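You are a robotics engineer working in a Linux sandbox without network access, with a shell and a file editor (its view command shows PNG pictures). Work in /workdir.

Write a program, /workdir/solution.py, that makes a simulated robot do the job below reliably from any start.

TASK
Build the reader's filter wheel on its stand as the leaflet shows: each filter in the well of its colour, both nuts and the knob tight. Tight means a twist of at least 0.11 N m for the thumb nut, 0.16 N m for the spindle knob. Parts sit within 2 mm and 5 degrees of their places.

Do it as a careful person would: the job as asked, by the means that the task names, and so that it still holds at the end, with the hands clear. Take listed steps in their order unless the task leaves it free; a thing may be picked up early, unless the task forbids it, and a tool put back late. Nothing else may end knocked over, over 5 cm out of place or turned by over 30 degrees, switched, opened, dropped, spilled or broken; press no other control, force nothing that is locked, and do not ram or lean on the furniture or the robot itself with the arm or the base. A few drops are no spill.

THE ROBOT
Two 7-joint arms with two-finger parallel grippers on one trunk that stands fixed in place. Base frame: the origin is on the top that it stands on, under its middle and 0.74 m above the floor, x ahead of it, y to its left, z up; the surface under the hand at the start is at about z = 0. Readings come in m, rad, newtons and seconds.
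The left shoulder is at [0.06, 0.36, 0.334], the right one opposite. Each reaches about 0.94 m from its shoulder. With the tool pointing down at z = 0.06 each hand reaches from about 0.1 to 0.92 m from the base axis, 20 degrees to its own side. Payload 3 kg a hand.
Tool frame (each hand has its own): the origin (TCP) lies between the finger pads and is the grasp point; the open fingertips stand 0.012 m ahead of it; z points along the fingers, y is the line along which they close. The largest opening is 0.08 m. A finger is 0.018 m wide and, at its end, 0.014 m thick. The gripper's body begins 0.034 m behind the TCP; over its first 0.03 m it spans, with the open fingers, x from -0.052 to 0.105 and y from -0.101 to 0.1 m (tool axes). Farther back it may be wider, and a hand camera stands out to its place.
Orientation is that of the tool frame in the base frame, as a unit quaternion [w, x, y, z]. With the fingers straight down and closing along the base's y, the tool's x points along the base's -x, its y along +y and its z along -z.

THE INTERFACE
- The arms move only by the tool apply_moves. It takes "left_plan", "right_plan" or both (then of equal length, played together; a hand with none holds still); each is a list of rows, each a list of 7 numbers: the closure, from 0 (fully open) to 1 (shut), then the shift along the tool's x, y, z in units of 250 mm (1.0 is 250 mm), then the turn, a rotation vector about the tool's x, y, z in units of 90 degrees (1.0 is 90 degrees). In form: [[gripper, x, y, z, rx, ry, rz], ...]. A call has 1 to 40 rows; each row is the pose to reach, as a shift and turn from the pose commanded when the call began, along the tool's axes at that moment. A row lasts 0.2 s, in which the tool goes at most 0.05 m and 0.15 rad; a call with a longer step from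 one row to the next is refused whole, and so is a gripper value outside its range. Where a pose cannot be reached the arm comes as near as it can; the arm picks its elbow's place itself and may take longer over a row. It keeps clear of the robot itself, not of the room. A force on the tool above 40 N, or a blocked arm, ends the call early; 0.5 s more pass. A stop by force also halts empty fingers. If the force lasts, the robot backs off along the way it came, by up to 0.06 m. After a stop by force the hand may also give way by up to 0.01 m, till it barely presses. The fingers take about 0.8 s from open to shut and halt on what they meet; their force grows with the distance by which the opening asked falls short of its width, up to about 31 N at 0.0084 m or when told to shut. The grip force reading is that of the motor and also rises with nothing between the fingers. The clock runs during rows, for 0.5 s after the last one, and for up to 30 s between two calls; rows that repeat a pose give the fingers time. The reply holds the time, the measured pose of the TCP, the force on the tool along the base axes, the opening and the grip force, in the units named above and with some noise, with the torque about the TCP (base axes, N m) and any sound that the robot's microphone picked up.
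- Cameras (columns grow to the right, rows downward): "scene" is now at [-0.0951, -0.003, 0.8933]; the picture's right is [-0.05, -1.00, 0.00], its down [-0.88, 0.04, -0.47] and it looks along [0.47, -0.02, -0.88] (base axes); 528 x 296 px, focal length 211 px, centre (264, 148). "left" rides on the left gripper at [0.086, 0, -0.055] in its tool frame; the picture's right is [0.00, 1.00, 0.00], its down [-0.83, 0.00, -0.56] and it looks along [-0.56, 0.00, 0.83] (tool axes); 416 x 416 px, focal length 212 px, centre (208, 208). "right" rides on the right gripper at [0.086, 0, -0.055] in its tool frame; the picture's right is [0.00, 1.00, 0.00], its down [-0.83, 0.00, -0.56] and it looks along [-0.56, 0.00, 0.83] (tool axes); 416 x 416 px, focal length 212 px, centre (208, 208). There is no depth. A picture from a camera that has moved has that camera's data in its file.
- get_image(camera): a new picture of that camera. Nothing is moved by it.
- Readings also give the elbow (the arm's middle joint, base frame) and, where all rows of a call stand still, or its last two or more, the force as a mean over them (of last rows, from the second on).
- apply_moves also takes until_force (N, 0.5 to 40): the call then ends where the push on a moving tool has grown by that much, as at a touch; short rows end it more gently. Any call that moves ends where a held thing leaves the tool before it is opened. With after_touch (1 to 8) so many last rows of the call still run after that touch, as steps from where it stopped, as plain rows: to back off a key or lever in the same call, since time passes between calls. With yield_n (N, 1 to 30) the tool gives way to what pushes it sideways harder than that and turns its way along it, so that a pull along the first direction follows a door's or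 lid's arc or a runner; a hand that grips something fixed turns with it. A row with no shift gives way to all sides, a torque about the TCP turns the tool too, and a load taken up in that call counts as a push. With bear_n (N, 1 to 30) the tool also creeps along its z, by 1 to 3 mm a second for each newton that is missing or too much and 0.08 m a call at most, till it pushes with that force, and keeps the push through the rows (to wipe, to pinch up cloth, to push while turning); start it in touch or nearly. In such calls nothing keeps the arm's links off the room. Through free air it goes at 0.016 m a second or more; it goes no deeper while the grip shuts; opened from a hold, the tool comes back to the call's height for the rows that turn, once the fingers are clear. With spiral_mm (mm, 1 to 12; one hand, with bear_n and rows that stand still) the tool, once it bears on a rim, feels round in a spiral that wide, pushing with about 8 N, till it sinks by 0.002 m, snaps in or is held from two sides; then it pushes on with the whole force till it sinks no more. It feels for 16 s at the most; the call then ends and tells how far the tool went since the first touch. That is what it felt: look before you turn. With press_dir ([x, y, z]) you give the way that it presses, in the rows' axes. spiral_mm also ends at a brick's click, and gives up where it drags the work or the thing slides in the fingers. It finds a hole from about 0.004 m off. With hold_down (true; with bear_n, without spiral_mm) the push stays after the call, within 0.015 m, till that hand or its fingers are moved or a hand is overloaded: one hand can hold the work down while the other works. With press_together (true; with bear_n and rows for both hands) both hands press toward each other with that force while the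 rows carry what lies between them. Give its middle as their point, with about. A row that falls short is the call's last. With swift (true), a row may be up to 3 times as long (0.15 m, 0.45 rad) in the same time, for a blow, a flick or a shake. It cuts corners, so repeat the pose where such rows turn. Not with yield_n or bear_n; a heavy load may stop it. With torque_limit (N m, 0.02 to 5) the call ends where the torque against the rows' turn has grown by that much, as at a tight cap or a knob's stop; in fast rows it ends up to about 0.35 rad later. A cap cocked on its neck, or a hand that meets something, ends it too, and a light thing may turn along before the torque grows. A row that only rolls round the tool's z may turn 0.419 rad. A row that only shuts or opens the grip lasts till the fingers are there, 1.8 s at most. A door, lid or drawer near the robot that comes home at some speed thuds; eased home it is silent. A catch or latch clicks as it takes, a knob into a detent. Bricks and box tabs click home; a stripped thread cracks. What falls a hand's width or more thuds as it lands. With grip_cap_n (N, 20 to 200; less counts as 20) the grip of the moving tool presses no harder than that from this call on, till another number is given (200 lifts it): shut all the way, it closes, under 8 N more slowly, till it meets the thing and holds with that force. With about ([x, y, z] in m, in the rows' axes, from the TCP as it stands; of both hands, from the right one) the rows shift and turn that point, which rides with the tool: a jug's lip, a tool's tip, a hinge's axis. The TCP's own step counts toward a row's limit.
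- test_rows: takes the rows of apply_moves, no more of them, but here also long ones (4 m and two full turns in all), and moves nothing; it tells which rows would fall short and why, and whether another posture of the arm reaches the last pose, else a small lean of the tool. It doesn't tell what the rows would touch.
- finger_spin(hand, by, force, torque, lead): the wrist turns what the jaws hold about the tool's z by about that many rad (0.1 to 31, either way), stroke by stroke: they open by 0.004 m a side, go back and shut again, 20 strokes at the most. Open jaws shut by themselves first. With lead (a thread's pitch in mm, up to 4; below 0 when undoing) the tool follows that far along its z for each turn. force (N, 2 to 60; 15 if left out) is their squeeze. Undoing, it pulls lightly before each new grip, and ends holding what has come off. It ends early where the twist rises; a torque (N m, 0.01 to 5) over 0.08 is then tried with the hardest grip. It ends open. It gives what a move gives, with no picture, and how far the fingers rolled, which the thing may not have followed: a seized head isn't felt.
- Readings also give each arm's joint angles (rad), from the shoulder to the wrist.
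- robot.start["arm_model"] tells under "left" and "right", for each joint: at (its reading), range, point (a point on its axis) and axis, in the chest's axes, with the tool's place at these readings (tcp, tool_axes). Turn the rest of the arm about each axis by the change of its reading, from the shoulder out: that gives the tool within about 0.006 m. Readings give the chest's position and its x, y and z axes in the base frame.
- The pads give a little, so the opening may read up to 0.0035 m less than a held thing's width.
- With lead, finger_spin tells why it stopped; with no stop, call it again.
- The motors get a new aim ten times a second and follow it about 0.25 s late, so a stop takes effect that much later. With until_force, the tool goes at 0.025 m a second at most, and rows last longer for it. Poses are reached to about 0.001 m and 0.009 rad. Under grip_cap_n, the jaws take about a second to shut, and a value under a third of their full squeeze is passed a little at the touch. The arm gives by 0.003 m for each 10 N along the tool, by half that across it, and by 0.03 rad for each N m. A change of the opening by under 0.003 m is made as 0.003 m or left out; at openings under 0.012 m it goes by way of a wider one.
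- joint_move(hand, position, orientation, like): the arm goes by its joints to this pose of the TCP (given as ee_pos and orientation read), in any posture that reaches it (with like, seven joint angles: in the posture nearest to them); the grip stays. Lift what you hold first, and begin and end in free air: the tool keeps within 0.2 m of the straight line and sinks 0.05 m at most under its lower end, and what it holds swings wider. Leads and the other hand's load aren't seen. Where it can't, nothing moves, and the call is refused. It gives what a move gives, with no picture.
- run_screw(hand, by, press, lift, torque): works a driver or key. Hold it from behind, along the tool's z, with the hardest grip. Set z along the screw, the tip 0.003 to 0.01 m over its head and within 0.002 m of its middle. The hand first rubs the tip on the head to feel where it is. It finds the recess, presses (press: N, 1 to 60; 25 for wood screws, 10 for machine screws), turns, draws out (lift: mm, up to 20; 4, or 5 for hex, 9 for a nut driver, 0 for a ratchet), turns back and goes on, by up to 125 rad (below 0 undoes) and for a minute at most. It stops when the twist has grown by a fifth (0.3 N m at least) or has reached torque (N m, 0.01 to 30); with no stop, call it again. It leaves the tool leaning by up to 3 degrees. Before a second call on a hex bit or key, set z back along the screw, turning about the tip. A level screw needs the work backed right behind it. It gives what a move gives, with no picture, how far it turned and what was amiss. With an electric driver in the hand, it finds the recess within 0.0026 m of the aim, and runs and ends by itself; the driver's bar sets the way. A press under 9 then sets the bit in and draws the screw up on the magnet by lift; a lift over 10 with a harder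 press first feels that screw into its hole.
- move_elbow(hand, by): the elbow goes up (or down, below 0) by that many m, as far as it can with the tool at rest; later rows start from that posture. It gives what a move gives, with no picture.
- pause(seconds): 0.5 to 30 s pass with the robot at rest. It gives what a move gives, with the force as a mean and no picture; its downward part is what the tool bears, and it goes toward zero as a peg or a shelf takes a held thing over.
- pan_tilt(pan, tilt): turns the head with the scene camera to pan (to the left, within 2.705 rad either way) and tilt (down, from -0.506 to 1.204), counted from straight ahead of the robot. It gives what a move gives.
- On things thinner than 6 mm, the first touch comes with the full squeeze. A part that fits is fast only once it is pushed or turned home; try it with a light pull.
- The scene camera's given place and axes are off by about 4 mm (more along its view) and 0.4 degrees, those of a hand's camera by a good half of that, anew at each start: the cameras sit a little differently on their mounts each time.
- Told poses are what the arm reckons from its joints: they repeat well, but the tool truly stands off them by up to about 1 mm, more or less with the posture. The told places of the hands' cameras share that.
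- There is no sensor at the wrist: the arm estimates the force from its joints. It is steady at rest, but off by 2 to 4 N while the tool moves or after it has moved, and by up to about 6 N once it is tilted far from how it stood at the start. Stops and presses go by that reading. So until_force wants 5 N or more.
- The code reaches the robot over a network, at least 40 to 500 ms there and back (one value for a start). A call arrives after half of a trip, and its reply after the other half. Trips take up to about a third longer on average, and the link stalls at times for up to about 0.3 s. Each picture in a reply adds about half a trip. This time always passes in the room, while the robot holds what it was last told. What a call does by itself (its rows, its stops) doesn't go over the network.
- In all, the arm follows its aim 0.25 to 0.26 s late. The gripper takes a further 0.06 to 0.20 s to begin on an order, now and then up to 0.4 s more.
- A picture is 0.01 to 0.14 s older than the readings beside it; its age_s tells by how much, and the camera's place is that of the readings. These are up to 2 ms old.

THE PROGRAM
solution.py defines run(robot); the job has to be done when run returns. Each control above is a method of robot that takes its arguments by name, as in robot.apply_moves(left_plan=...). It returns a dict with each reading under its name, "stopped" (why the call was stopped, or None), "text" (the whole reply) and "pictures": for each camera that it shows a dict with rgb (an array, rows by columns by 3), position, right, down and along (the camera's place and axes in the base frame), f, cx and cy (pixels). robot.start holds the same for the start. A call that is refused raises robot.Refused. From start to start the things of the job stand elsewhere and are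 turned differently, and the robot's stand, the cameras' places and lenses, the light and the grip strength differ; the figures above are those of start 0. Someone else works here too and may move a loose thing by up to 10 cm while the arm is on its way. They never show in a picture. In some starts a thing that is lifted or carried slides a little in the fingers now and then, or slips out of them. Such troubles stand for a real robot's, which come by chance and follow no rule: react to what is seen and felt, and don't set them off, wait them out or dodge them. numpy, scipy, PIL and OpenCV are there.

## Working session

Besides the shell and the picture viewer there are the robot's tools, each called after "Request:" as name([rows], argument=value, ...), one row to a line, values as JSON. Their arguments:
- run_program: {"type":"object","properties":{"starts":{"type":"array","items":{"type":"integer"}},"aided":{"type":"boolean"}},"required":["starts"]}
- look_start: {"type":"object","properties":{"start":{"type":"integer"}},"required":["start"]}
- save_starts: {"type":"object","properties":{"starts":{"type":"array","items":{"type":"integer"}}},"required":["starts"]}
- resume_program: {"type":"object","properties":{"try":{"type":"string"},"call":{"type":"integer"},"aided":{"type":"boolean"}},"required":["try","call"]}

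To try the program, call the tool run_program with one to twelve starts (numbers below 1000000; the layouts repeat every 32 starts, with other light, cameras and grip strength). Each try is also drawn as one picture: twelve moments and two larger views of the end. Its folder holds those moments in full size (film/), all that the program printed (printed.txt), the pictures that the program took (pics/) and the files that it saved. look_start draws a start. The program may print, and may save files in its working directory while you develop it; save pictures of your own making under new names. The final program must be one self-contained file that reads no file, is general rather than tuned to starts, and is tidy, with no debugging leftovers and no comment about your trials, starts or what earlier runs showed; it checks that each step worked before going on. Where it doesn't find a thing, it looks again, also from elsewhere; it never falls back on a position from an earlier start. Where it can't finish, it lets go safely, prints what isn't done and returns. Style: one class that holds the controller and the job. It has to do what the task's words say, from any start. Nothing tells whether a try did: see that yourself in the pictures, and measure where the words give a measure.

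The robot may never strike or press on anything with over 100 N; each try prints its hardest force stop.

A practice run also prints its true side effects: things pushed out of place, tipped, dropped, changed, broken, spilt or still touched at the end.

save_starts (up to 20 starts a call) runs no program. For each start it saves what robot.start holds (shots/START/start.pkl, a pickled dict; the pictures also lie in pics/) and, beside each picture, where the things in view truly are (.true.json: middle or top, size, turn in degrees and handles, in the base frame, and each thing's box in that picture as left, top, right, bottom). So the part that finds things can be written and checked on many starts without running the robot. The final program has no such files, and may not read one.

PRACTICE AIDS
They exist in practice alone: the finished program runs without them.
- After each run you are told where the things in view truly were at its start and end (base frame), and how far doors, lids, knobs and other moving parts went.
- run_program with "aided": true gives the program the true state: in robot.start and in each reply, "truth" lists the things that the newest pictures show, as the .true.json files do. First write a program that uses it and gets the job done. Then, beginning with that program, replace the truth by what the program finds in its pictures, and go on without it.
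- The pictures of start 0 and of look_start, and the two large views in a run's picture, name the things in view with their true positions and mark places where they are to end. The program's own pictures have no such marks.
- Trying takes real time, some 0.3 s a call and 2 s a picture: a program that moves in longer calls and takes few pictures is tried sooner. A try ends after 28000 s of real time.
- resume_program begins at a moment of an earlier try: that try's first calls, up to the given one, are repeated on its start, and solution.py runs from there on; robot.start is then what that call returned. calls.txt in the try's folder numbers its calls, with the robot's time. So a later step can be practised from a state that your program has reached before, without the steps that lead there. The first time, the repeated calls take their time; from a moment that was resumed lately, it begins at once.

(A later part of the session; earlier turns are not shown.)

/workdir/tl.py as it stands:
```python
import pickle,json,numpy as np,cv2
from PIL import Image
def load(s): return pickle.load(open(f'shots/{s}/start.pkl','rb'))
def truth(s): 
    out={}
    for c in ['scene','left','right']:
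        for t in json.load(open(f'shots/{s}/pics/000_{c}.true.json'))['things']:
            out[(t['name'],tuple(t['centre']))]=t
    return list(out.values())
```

View /workdir/v/scenes.png

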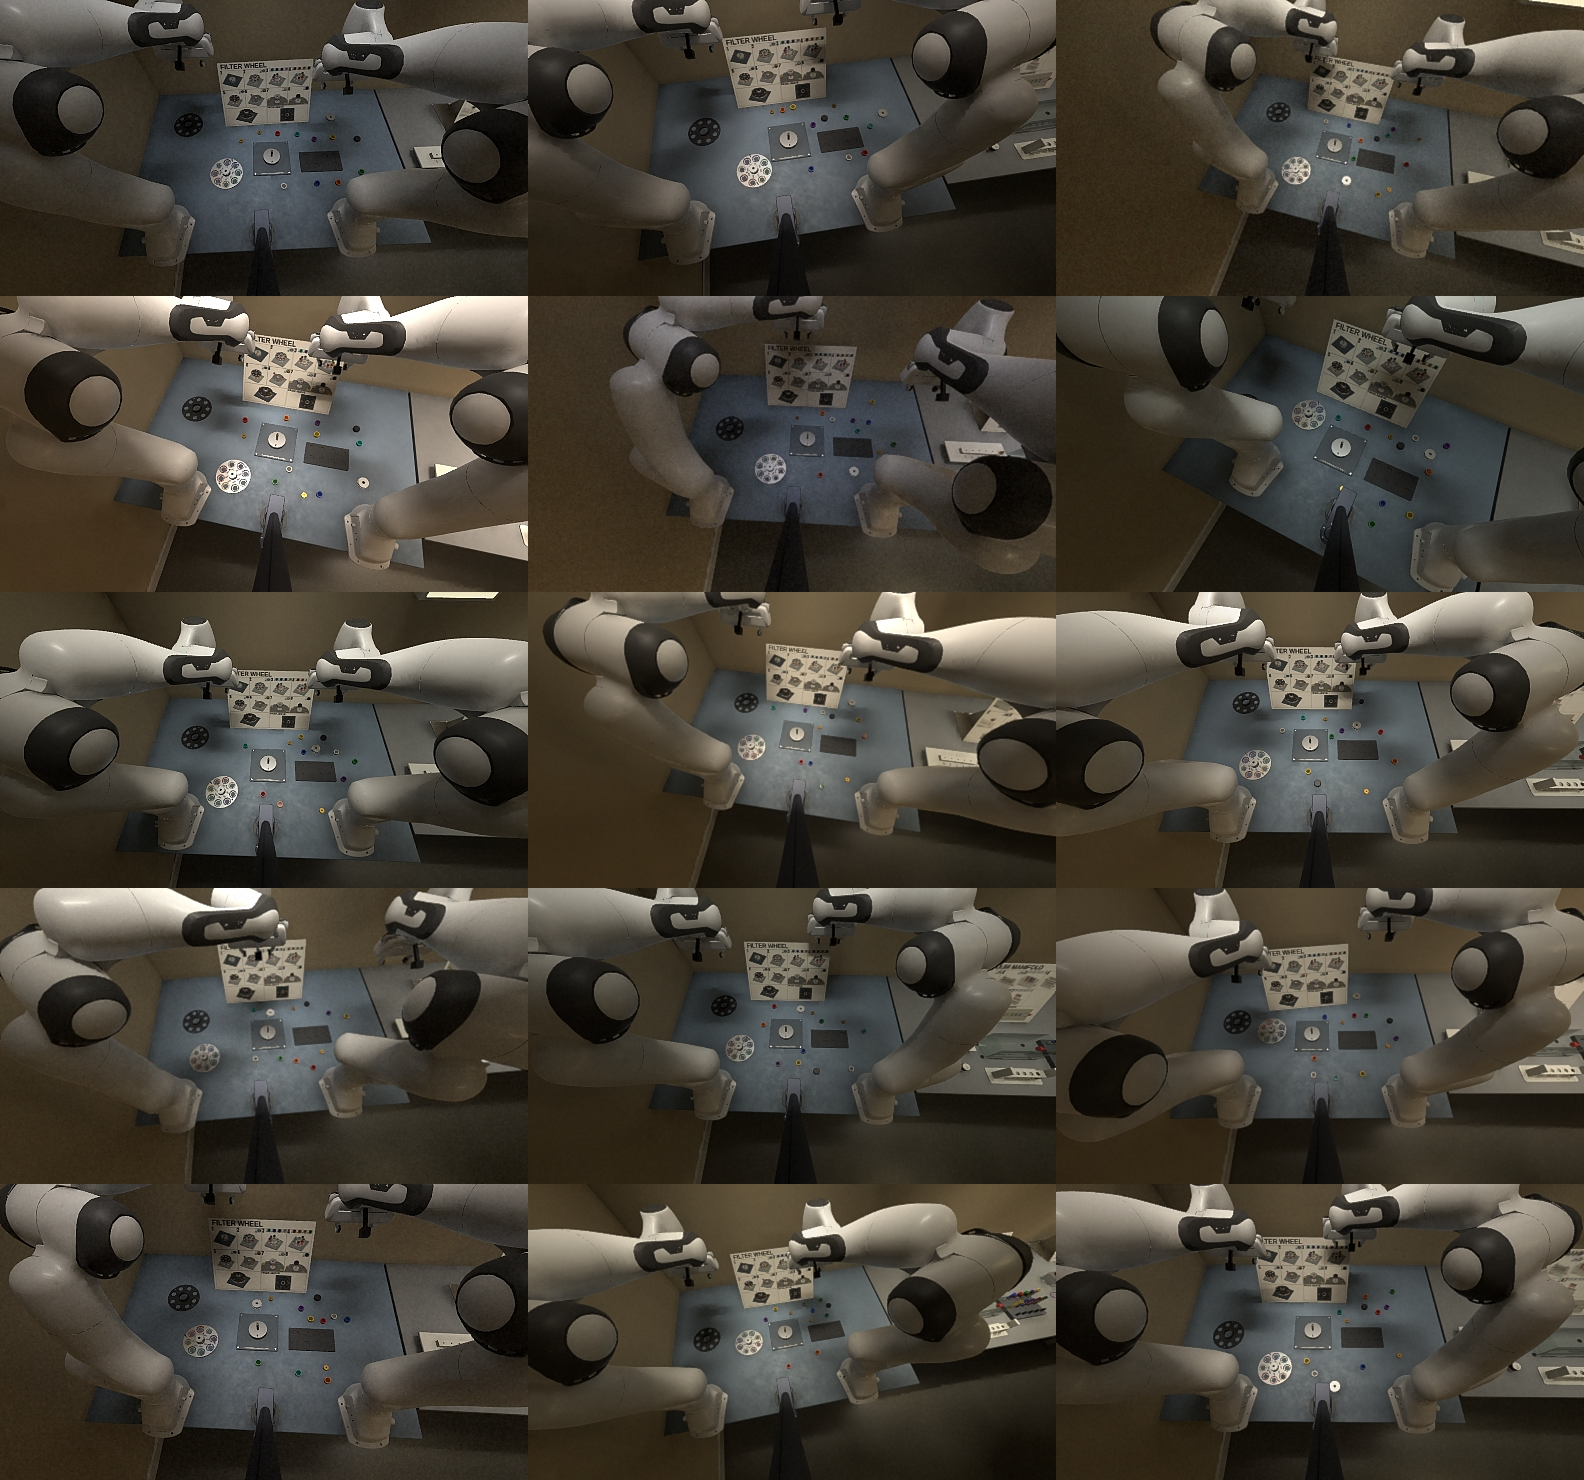

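View /workdir/v/s0.png

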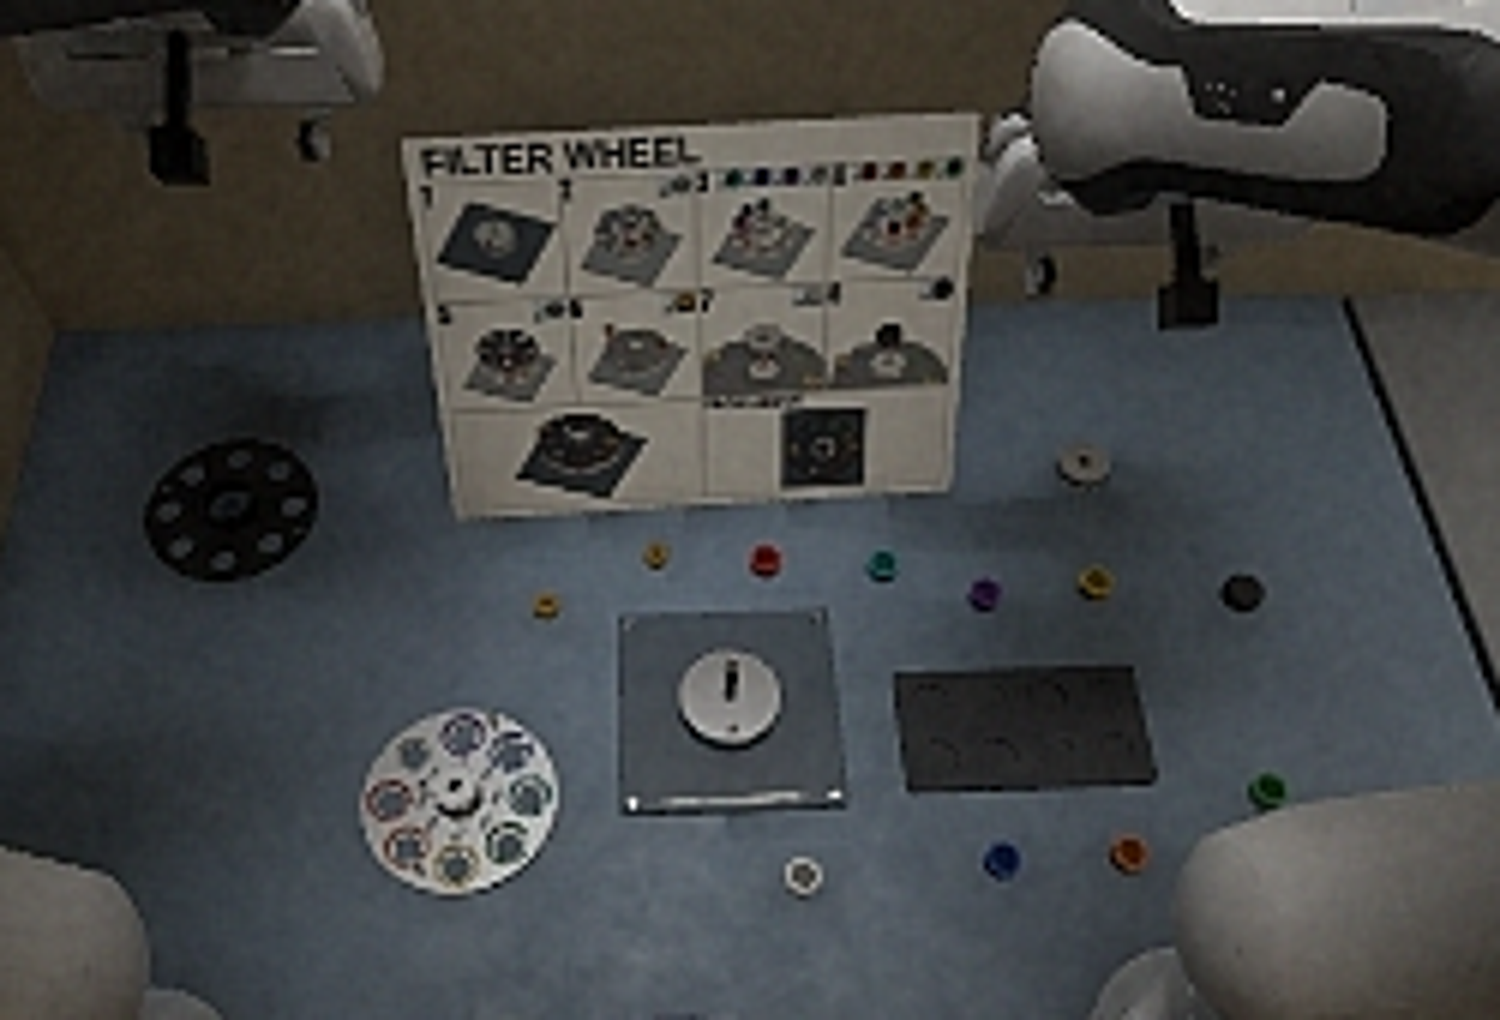

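```bash
cd /workdir; mkdir -p dev; cat > dev/base.py <<'E'
import numpy as np, cv2, pickle, time
from scipy.spatial.transform import Rotation as Rot
DOWN=np.array([[-1.,0,0],[0,1,0],[0,0,-1]])
CAM_P=np.array([0.086,0,-0.055]); CAM_A=np.array([-0.5622,0,0.827])
def Rz(a): return Rot.from_rotvec([0,0,a]).as_matrix()
def Ry(a): return Rot.from_rotvec([0,a,0]).as_matrix()
class B:
    def __init__(s,robot):
        s.r=robot; s.last=robot.start; s.g={'left':0.,'right':0.}; s.n=0; s.pics=[]
    def pose(s,h):
        q=s.last[h+'_orientation']
        return np.array(s.last[h+'_ee_pos']),Rot.from_quat([q[1],q[2],q[3],q[0]]).as_matrix()
    def rows(s,h,p,R,step=0.04,astep=0.12,g=None):
        p0,R0=s.pose(h); R=R0 if R is None else R
        d=R0.T@(np.array(p)-p0); w=Rot.from_matrix(R0.T@R).as_rotvec()
        n=int(max(1,np.ceil(np.linalg.norm(d)/step),np.ceil(np.linalg.norm(w)/astep)))
        if g is not None: s.g[h]=g
        return [[s.g[h],*(d*k/n/0.25),*(w*k/n/(np.pi/2))] for k in range(1,n+1)]
    def go(s,h,p,R=None,step=0.04,astep=0.12,g=None,**kw):
        while True:
            rows=s.rows(h,p,R,step,astep,g)
            s.last=s.r.apply_moves(**{h+'_plan':[[float(x) for x in r] for r in rows[:40]]},**kw)
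            if s.last['stopped']: print('STOP',s.last['stopped']); break
            if len(rows)<=40: break
        e=s.pose(h)[0]-p
        if np.linalg.norm(e)>0.002: print('off',h,np.round(p,4),np.round(e,4))
        return s.last
    def shot(s,c,name):
        rep=s.r.get_image(camera=c); pic=rep['pictures'][c]
        s.pics.append(dict(pic,name=name,cam=c,truth=rep.get('truth'),pose=s.pose(c) if c!='scene' else None))
        pickle.dump(s.pics,open('pics.pkl','wb'))
        return pic
    def look(s,h,target,dist,yaw=0,pitch=0,name=''):
        R=Rz(yaw)@Ry(pitch)@DOWN
        p=np.array(target)-R@CAM_A*dist-R@CAM_P
        s.go(h,p,R); return s.shot(h,name)
E
cat dev/base.py > solution.py; cat >> solution.py <<'E'
def run(robot):
    b=B(robot)
    T={}
    for t in robot.start['truth']: T.setdefault(t['name'],[]).append(t)
    print(robot.start['truth'])
    L=np.array(T['leaflet'][0]['centre'])
    b.go('left',[0.35,0.42,0.3],DOWN)
    print(b.last['text']); print(b.last.keys(), b.last['pictures'].keys())
    b.go('right',[0.35,-0.2,0.3],DOWN)
    n=np.array([0.866,0,-0.5]); up=np.array([0.5,0,0.866])
    b.look('right',L,0.26,pitch=-0.45,name='leaf')
    for v in (0.06,-0.03):
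        for u in (-0.15,-0.05,0.05,0.15):
            b.look('right',L+up*v+[0,u,0],0.135,pitch=-0.3,name='leaf')
    b.look('right',L+up*-0.09+[0,-0.08,0],0.15,pitch=-0.1,name='leaf')
    b.look('right',L+up*-0.09+[0,0.08,0],0.15,pitch=-0.1,name='leaf')
    b.go('right',[0.35,-0.2,0.25],DOWN)
    b.shot('scene','scene')
    S=[0.335,-0.05,0.02]
    b.look('right',S,0.2,name='stand')
    b.look('right',S,0.15,name='stand')
    b.look('right',S,0.18,pitch=0.5,name='stand')
    b.go('right',[0.35,-0.2,0.2],DOWN)
    for k in ['drive pulley','spindle knob','thumb nut','optical filter']:
        c=np.array(T[k][0]['centre']); 
        b.go('right',[c[0]-0.02,c[1],0.15],DOWN)
        b.go('right',[c[0]-0.02,c[1],0.035],DOWN); b.shot('right',k)
        b.go('right',[c[0]-0.02,c[1],0.15],DOWN)
    b.go('right',[0.35,-0.4,0.25],DOWN)
    for k in ['filter wheel','retaining plate']:
        c=np.array(T[k][0]['centre'])
        b.go('left',[c[0],c[1],0.2],DOWN)
        b.look('left',c,0.15,name=k)
        b.look('left',c,0.15,pitch=0.5,name=k)
        b.look('left',c,0.15,yaw=-1.5,name=k)
        b.go('left',[c[0],c[1],0.2],DOWN)
    print(b.last['text'])
E
```

```text
(no output)
```

Request:
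run_program(starts=[0], aided=true)

```text
start 0: the program ran to its end; ended at 80 s after 66 calls; force stops 0; side effects: none; picture: runs/003_start0/film.png
truly, at the start (base frame, m): filter wheel middle [0.262, 0.15, 0.017], turned 157.0 degrees; optical filter middle [0.191, -0.1, 0.007], turned 121.0 degrees; optical filter middle [0.423, -0.268, 0.007], turned -132.0 degrees; optical filter middle [0.198, -0.247, 0.007], turned 71.0 degrees; optical filter middle [0.453, -0.189, 0.007], turned 47.0 degrees; optical filter middle [0.244, -0.454, 0.007], turned -144.0 degrees; optical filter middle [0.429, -0.36, 0.007], turned 171.0 degrees; optical filter middle [0.199, -0.339, 0.007], turned 50.0 degrees; optical filter middle [0.461, -0.093, 0.007], turned -24.0 degrees; retaining plate middle [0.535, 0.355, 0.008], turned 68.0 degrees; drive pulley middle [0.548, -0.372, 0.007], turned -92.0 degrees; thumb nut middle [0.424, 0.087, 0.007], turned -12.0 degrees; thumb nut middle [0.469, -0.003, 0.007], turned -77.0 degrees; spindle knob middle [0.414, -0.476, 0.01], turned -120.0 degrees; filter holder middle [0.305, -0.28, 0.004], turned -90.0 degrees; leaflet middle [0.617, -0.042, 0.133], turned -88.0 degrees
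truly, at the end (base frame, m): filter wheel middle [0.262, 0.15, 0.017], turned 157.0 degrees; optical filter middle [0.191, -0.1, 0.007], turned 121.0 degrees; optical filter middle [0.423, -0.268, 0.007], turned -132.0 degrees; optical filter middle [0.198, -0.247, 0.007], turned 71.0 degrees; optical filter middle [0.453, -0.189, 0.007], turned 47.0 degrees; optical filter middle [0.199, -0.339, 0.007], turned 50.0 degrees; optical filter middle [0.461, -0.093, 0.007], turned -24.0 degrees; retaining plate middle [0.535, 0.355, 0.008], turned 68.0 degrees; drive pulley middle [0.548, -0.372, 0.007], turned -92.0 degrees; thumb nut middle [0.424, 0.087, 0.007], turned -12.0 degrees; thumb nut middle [0.469, -0.003, 0.007], turned -77.0 degrees; spindle knob middle [0.414, -0.476, 0.01], turned -120.0 degrees; filter holder middle [0.305, -0.28, 0.004], turned -90.0 degrees; leaflet middle [0.623, -0.033, 0.133], turned -88.0 degrees
ition: [0.0002, -0.0002, 0.3342]
chest axes: [[1.0, 0.0001, 0.0], [-0.0001, 1.0, 0.0], [0.0, 0.0, 1.0]]
head pan, tilt: [-0.045, 1.08]
dict_keys(['stopped', 'text', 't', 'left_ee_pos', 'left_orientation', 'left_force', 'left_wrist_torque', 'left_grip_width', 'left_gripper_force', 'left_joint angles', 'left_elbow', 'right_ee_pos', 'right_orientation', 'right_force', 'right_wrist_torque', 'right_grip_width', 'right_gripper_force', 'right_joint angles', 'right_elbow', "left joints allow a turn about the tool's z of", 'chest position', 'chest axes', 'head pan, tilt', 'truth', 'pictures']) dict_keys([])
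off right [ 0.35 -0.4   0.25] [-0.1484  0.2513 -0.0828]
STOP stopped in row 6 (left hand): the arm was blocked (forearm on something outside); the commanded pose is now the measured one
off left [0.262 0.15  0.2  ] [-0.0001 -0.0009 -0.0758]
STOP stopped in row 2 (left hand): the arm was blocked (forearm on something outside); the commanded pose is now the measured one
off left [0.535 0.355 0.2  ] [-0.2724 -0.2048 -0.0758]
STOP stopped in row 2 (left hand): the arm was blocked (forearm on something outside); the commanded pose is now the measured one
off left [0.5367 0.355  0.0771] [-0.2654 -0.1984  0.0453]
STOP stopped in row 8 (left hand): the arm was blocked (forearm on something outside); the commanded pose is now the measured one
off left [0.5696 0.355  0.0678] [-0.1243 -0.0842  0.025 ]
STOP stopped in row 4 (left hand): the arm was blocked (forearm on something outside); the commanded pose is now the measured one
off left [0.5351 0.3533 0.0771] [-0.0735 -0.0674  0.0128]
t: 80.1
left_ee_pos: [0.5348, 0.3552, 0.2009]
left_orientation: [-0.002, 0.0, 1.0, -0.002]
left_force: [-0.3, 1.3, 0.1]
left_wrist_torque: [-0.18, 0.07, -0.06]
left_grip_width: 0.0799
left_gripper_force: 0.0
left_joint angles: [-1.004, -0.021, 1.014, 2.461, 0.033, 0.695, -0.014]
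left_elbow: [0.1391, 0.3529, 0.6511]
right_ee_pos: [0.2015, -0.1491, 0.1672]
right_orientation: [-0.002, -0.001, 1.0, -0.001]
right_force: [0.5, -0.7, -1.2]
right_wrist_torque: [0.15, -0.03, -0.07]
right_grip_width: 0.0799
right_gripper_force: 0.0
right_joint angles: [-0.017, -1.717, 1.412, 3.032, 1.428, 1.738, 0.091]
right_elbow: [-0.2531, -0.273, 0.301]
left joints allow a turn about the tool's z of: [3.491, -2.793]
chest position: [0.0002, -0.0002, 0.3342]
chest axes: [[1.0, 0.0, 0.0], [0.0, 1.0, 0.0], [0.0, 0.0, 1.0]]
head pan, tilt: [-0.045, 1.08]
hardest press of base, trunk or arm so far: 37 N
stops so far: 5
```

```bash
cd /workdir; ls runs/003_start0 runs/003_start0/*/; cat runs/003_start0/printed.txt | cut -c1-400; cat runs/003_start0/calls.txt | cut -c1-200
```

```text
runs/003_start0:
calls.txt
film
film.png
pics
pics.pkl
printed.txt
solution.py

runs/003_start0/film/:
00_0s.png
01_5s.png
02_17s.png
03_23s.png
04_29s.png
05_29s.png
06_42s.png
07_49s.png
08_55s.png
09_62s.png
10_76s.png
11_80s.png

runs/003_start0/pics/:
000_left.json
000_left.png
000_right.json
000_right.png
000_scene.json
000_scene.png
005_right.json
005_right.png
007_right.json
007_right.png
009_right.json
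009_right.png
012_right.json
012_right.png
014_right.json
014_right.png
016_right.json
016_right.png
019_right.json
019_right.png
021_right.json
021_right.png
023_right.json
023_right.png
026_right.json
026_right.png
028_right.json
028_right.png
031_scene.json
031_scene.png
033_right.json
033_right.png
035_right.json
035_right.png
037_right.json
037_right.png
042_right.json
042_right.png
047_right.json
047_right.png
052_right.json
052_right.png
057_right.json
057_right.png
063_left.json
063_left.png
065_left.json
065_left.png
068_left.json
068_left.png
072_left.json
072_left.png
075_left.json
075_left.png
077_left.json
077_left.png
[{'name': 'filter wheel', 'centre': [0.262, 0.15, 0.017], 'size': [0.144, 0.144, 0.034], 'yaw': 157.0, 'tilt': 0, 'foot_top_z': [0.0, 0.034]}, {'name': 'optical filter', 'centre': [0.191, -0.1, 0.007], 'size': [0.025, 0.025, 0.014], 'yaw': 121.0, 'tilt': 0, 'foot_top_z': [0.0, 0.014]}, {'name': 'optical filter', 'centre': [0.423, -0.268, 0.007], 'size': [0.025, 0.025, 0.014], 'yaw': -132.0, 'tilt'
t: 2.2
left_ee_pos: [0.3502, 0.4202, 0.2992]
left_orientation: [0.002, 0.0, 1.0, -0.002]
left_force: [0.1, 1.0, -1.1]
left_wrist_torque: [-0.01, 0.02, -0.07]
left_grip_width: 0.0799
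left_gripper_force: 0.0
left_joint angles: [-0.091, -0.808, -0.115, 2.861, -0.091, 1.086, -0.129]
left_elbow: [-0.1121, 0.3541, 0.6119]
right_ee_pos: [0.4757, -0.2945, 0.3101]
right_orientation: [0.0, -0.001, 1.0, 0.0]
right_force: [-0.3, -1.1, 0.3]
right_wrist_torque: [0.08, -0.02, 0.0]
right_grip_width: 0.0799
right_gripper_force: 0.0
right_joint angles: [0.096, -0.358, 0.058, 2.51, 0.024, 0.991, 0.134]
right_elbow: [0.0261, -0.358, 0.6593]
left joints allow a turn about the tool's z of: [4.363, -3.142]
chest position: [0.0002, -0.0002, 0.3342]
chest axes: [[1.0, 0.0001, 0.0], [-0.0001, 1.0, 0.0], [0.0, 0.0, 1.0]]
head pan, tilt: [-0.045, 1.08]
dict_keys(['stopped', 'text', 't', 'left_ee_pos', 'left_orientation', 'left_force', 'left_wrist_torque', 'left_grip_width', 'left_gripper_force', 'left_joint angles', 'left_elbow', 'right_ee_pos', 'right_orientation', 'right_force', 'right_wrist_torque', 'right_grip_width', 'right_gripper_force', 'right_joint angles', 'right_elbow', "left joints allow a turn about the tool's z of", 'chest position
off right [ 0.35 -0.4   0.25] [-0.1484  0.2513 -0.0828]
STOP stopped in row 6 (left hand): the arm was blocked (forearm on something outside); the commanded pose is now the measured one
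off left [0.262 0.15  0.2  ] [-0.0001 -0.0009 -0.0758]
STOP stopped in row 2 (left hand): the arm was blocked (forearm on something outside); the commanded pose is now the measured one
off left [0.535 0.355 0.2  ] [-0.2724 -0.2048 -0.0758]
STOP stopped in row 2 (left hand): the arm was blocked (forearm on something outside); the commanded pose is now the measured one
off left [0.5367 0.355  0.0771] [-0.2654 -0.1984  0.0453]
STOP stopped in row 8 (left hand): the arm was blocked (forearm on something outside); the commanded pose is now the measured one
off left [0.5696 0.355  0.0678] [-0.1243 -0.0842  0.025 ]
STOP stopped in row 4 (left hand): the arm was blocked (forearm on something outside); the commanded pose is now the measured one
off left [0.5351 0.3533 0.0771] [-0.0735 -0.0674  0.0128]
t: 80.1
left_ee_pos: [0.5348, 0.3552, 0.2009]
left_orientation: [-0.002, 0.0, 1.0, -0.002]
left_force: [-0.3, 1.3, 0.1]
left_wrist_torque: [-0.18, 0.07, -0.06]
left_grip_width: 0.0799
left_gripper_force: 0.0
left_joint angles: [-1.004, -0.021, 1.014, 2.461, 0.033, 0.695, -0.014]
left_elbow: [0.1391, 0.3529, 0.6511]
right_ee_pos: [0.2015, -0.1491, 0.1672]
right_orientation: [-0.002, -0.001, 1.0, -0.001]
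right_force: [0.5, -0.7, -1.2]
right_wrist_torque: [0.15, -0.03, -0.07]
right_grip_width: 0.0799
right_gripper_force: 0.0
right_joint angles: [-0.017, -1.717, 1.412, 3.032, 1.428, 1.738, 0.091]
right_elbow: [-0.2531, -0.273, 0.301]
left joints allow a turn about the tool's z of: [3.491, -2.793]
chest position: [0.0002, -0.0002, 0.3342]
chest axes: [[1.0, 0.0, 0.0], [0.0, 1.0, 0.0], [0.0, 0.0, 1.0]]
head pan, tilt: [-0.045, 1.08]
hardest press of base, trunk or arm so far: 37 N
stops so far: 5
1 2.2 s apply_moves
2 3.6 s apply_moves
3 5.4 s apply_moves
4 5.5 s get_image
5 7.4 s apply_moves
6 7.5 s get_image
7 9.6 s apply_moves
8 9.7 s get_image
9 10.9 s apply_moves
10 11.1 s get_image
11 12.3 s apply_moves
12 12.4 s get_image
13 15.5 s apply_moves
14 15.6 s get_image
15 17.0 s apply_moves
16 17.1 s get_image
17 19.1 s apply_moves
18 19.3 s get_image
19 20.7 s apply_moves
20 20.8 s get_image
21 23.5 s apply_moves
22 23.6 s get_image
23 25.9 s apply_moves
24 26.1 s get_image
25 28.5 s apply_moves
26 28.7 s get_image
27 30.3 s apply_moves
28 30.4 s get_image
29 31.5 s apply_moves
30 31.6 s get_image
31 33.3 s apply_moves
32 33.5 s get_image
33 35.5 s apply_moves
34 37.5 s apply_moves
35 38.9 s apply_moves
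36 39.0 s get_image
37 40.4 s apply_moves
38 42.2 s apply_moves
39 43.8 s apply_moves
40 43.9 s get_image
41 45.9 s apply_moves
42 49.5 s apply_moves
43 50.8 s apply_moves
44 51.0 s get_image
45 53.0 s apply_moves
46 55.2 s apply_moves
47 56.5 s apply_moves
48 56.6 s get_image
49 58.0 s apply_moves
50 59.6 s apply_moves
51 62.1 s apply_moves
52 63.3 s apply_moves
53 63.4 s get_image
54 65.5 s apply_moves
55 65.6 s get_image
56 69.1 s apply_moves
57 69.2 s get_image
58 71.0 s apply_moves
59 71.9 s apply_moves
60 72.8 s apply_moves
61 73.0 s get_image
62 75.9 s apply_moves
63 76.0 s get_image
64 78.1 s apply_moves
65 78.2 s get_image
66 80.1 s apply_moves
```

View /workdir/runs/003_start0/film.png

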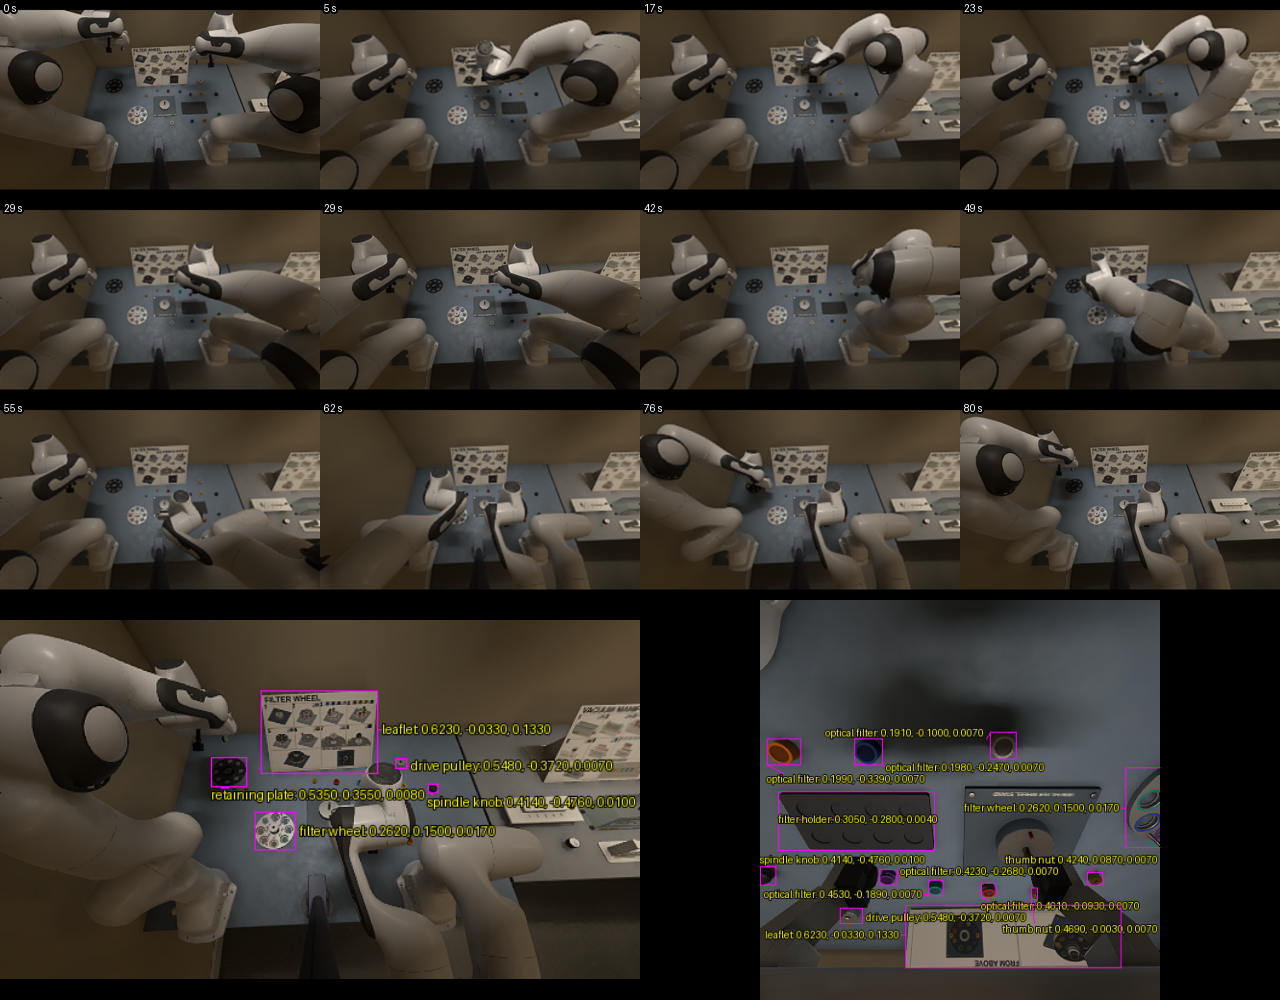

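```bash
cd /workdir; cat >> tl.py <<'E'
def sheet(ims,fn,cols=3,scale=1,rot=False,gain=1.0):
    ims=[np.clip(np.asarray(i,float)*gain,0,255).astype(np.uint8) for i in ims]
    if rot: ims=[i[::-1,::-1] for i in ims]
    ims=[cv2.resize(i,None,fx=scale,fy=scale,interpolation=cv2.INTER_CUBIC) for i in ims]
    H=max(i.shape[0] for i in ims); W=max(i.shape[1] for i in ims)
    ims=[np.pad(i,((0,H-i.shape[0]),(0,W-i.shape[1]),(0,0))) for i in ims]
    while len(ims)%cols: ims.append(np.zeros_like(ims[0]))
    Image.fromarray(np.vstack([np.hstack(ims[i:i+cols]) for i in range(0,len(ims),cols)])).save(fn)
E
python3 -c "
from tl import *
P=pickle.load(open('runs/003_start0/pics.pkl','rb'))
print([(i,p['name']) for i,p in enumerate(P)])
sheet([P[0]['rgb']],'v/a.png',1,3,True,1.6)
sheet([p['rgb'] for p in P[1:5]],'v/b.png',2,2,True,1.6)
sheet([p['rgb'] for p in P[5:9]],'v/c.png',2,2,True,1.6)
sheet([p['rgb'] for p in P[9:11]],'v/d.png',2,2,True,1.6)
"
```

```text
[(0, 'leaf'), (1, 'leaf'), (2, 'leaf'), (3, 'leaf'), (4, 'leaf'), (5, 'leaf'), (6, 'leaf'), (7, 'leaf'), (8, 'leaf'), (9, 'leaf'), (10, 'leaf'), (11, 'scene'), (12, 'stand'), (13, 'stand'), (14, 'stand'), (15, 'drive pulley'), (16, 'spindle knob'), (17, 'thumb nut'), (18, 'optical filter'), (19, 'filter wheel'), (20, 'filter wheel'), (21, 'filter wheel'), (22, 'retaining plate'), (23, 'retaining plate'), (24, 'retaining plate')]
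```

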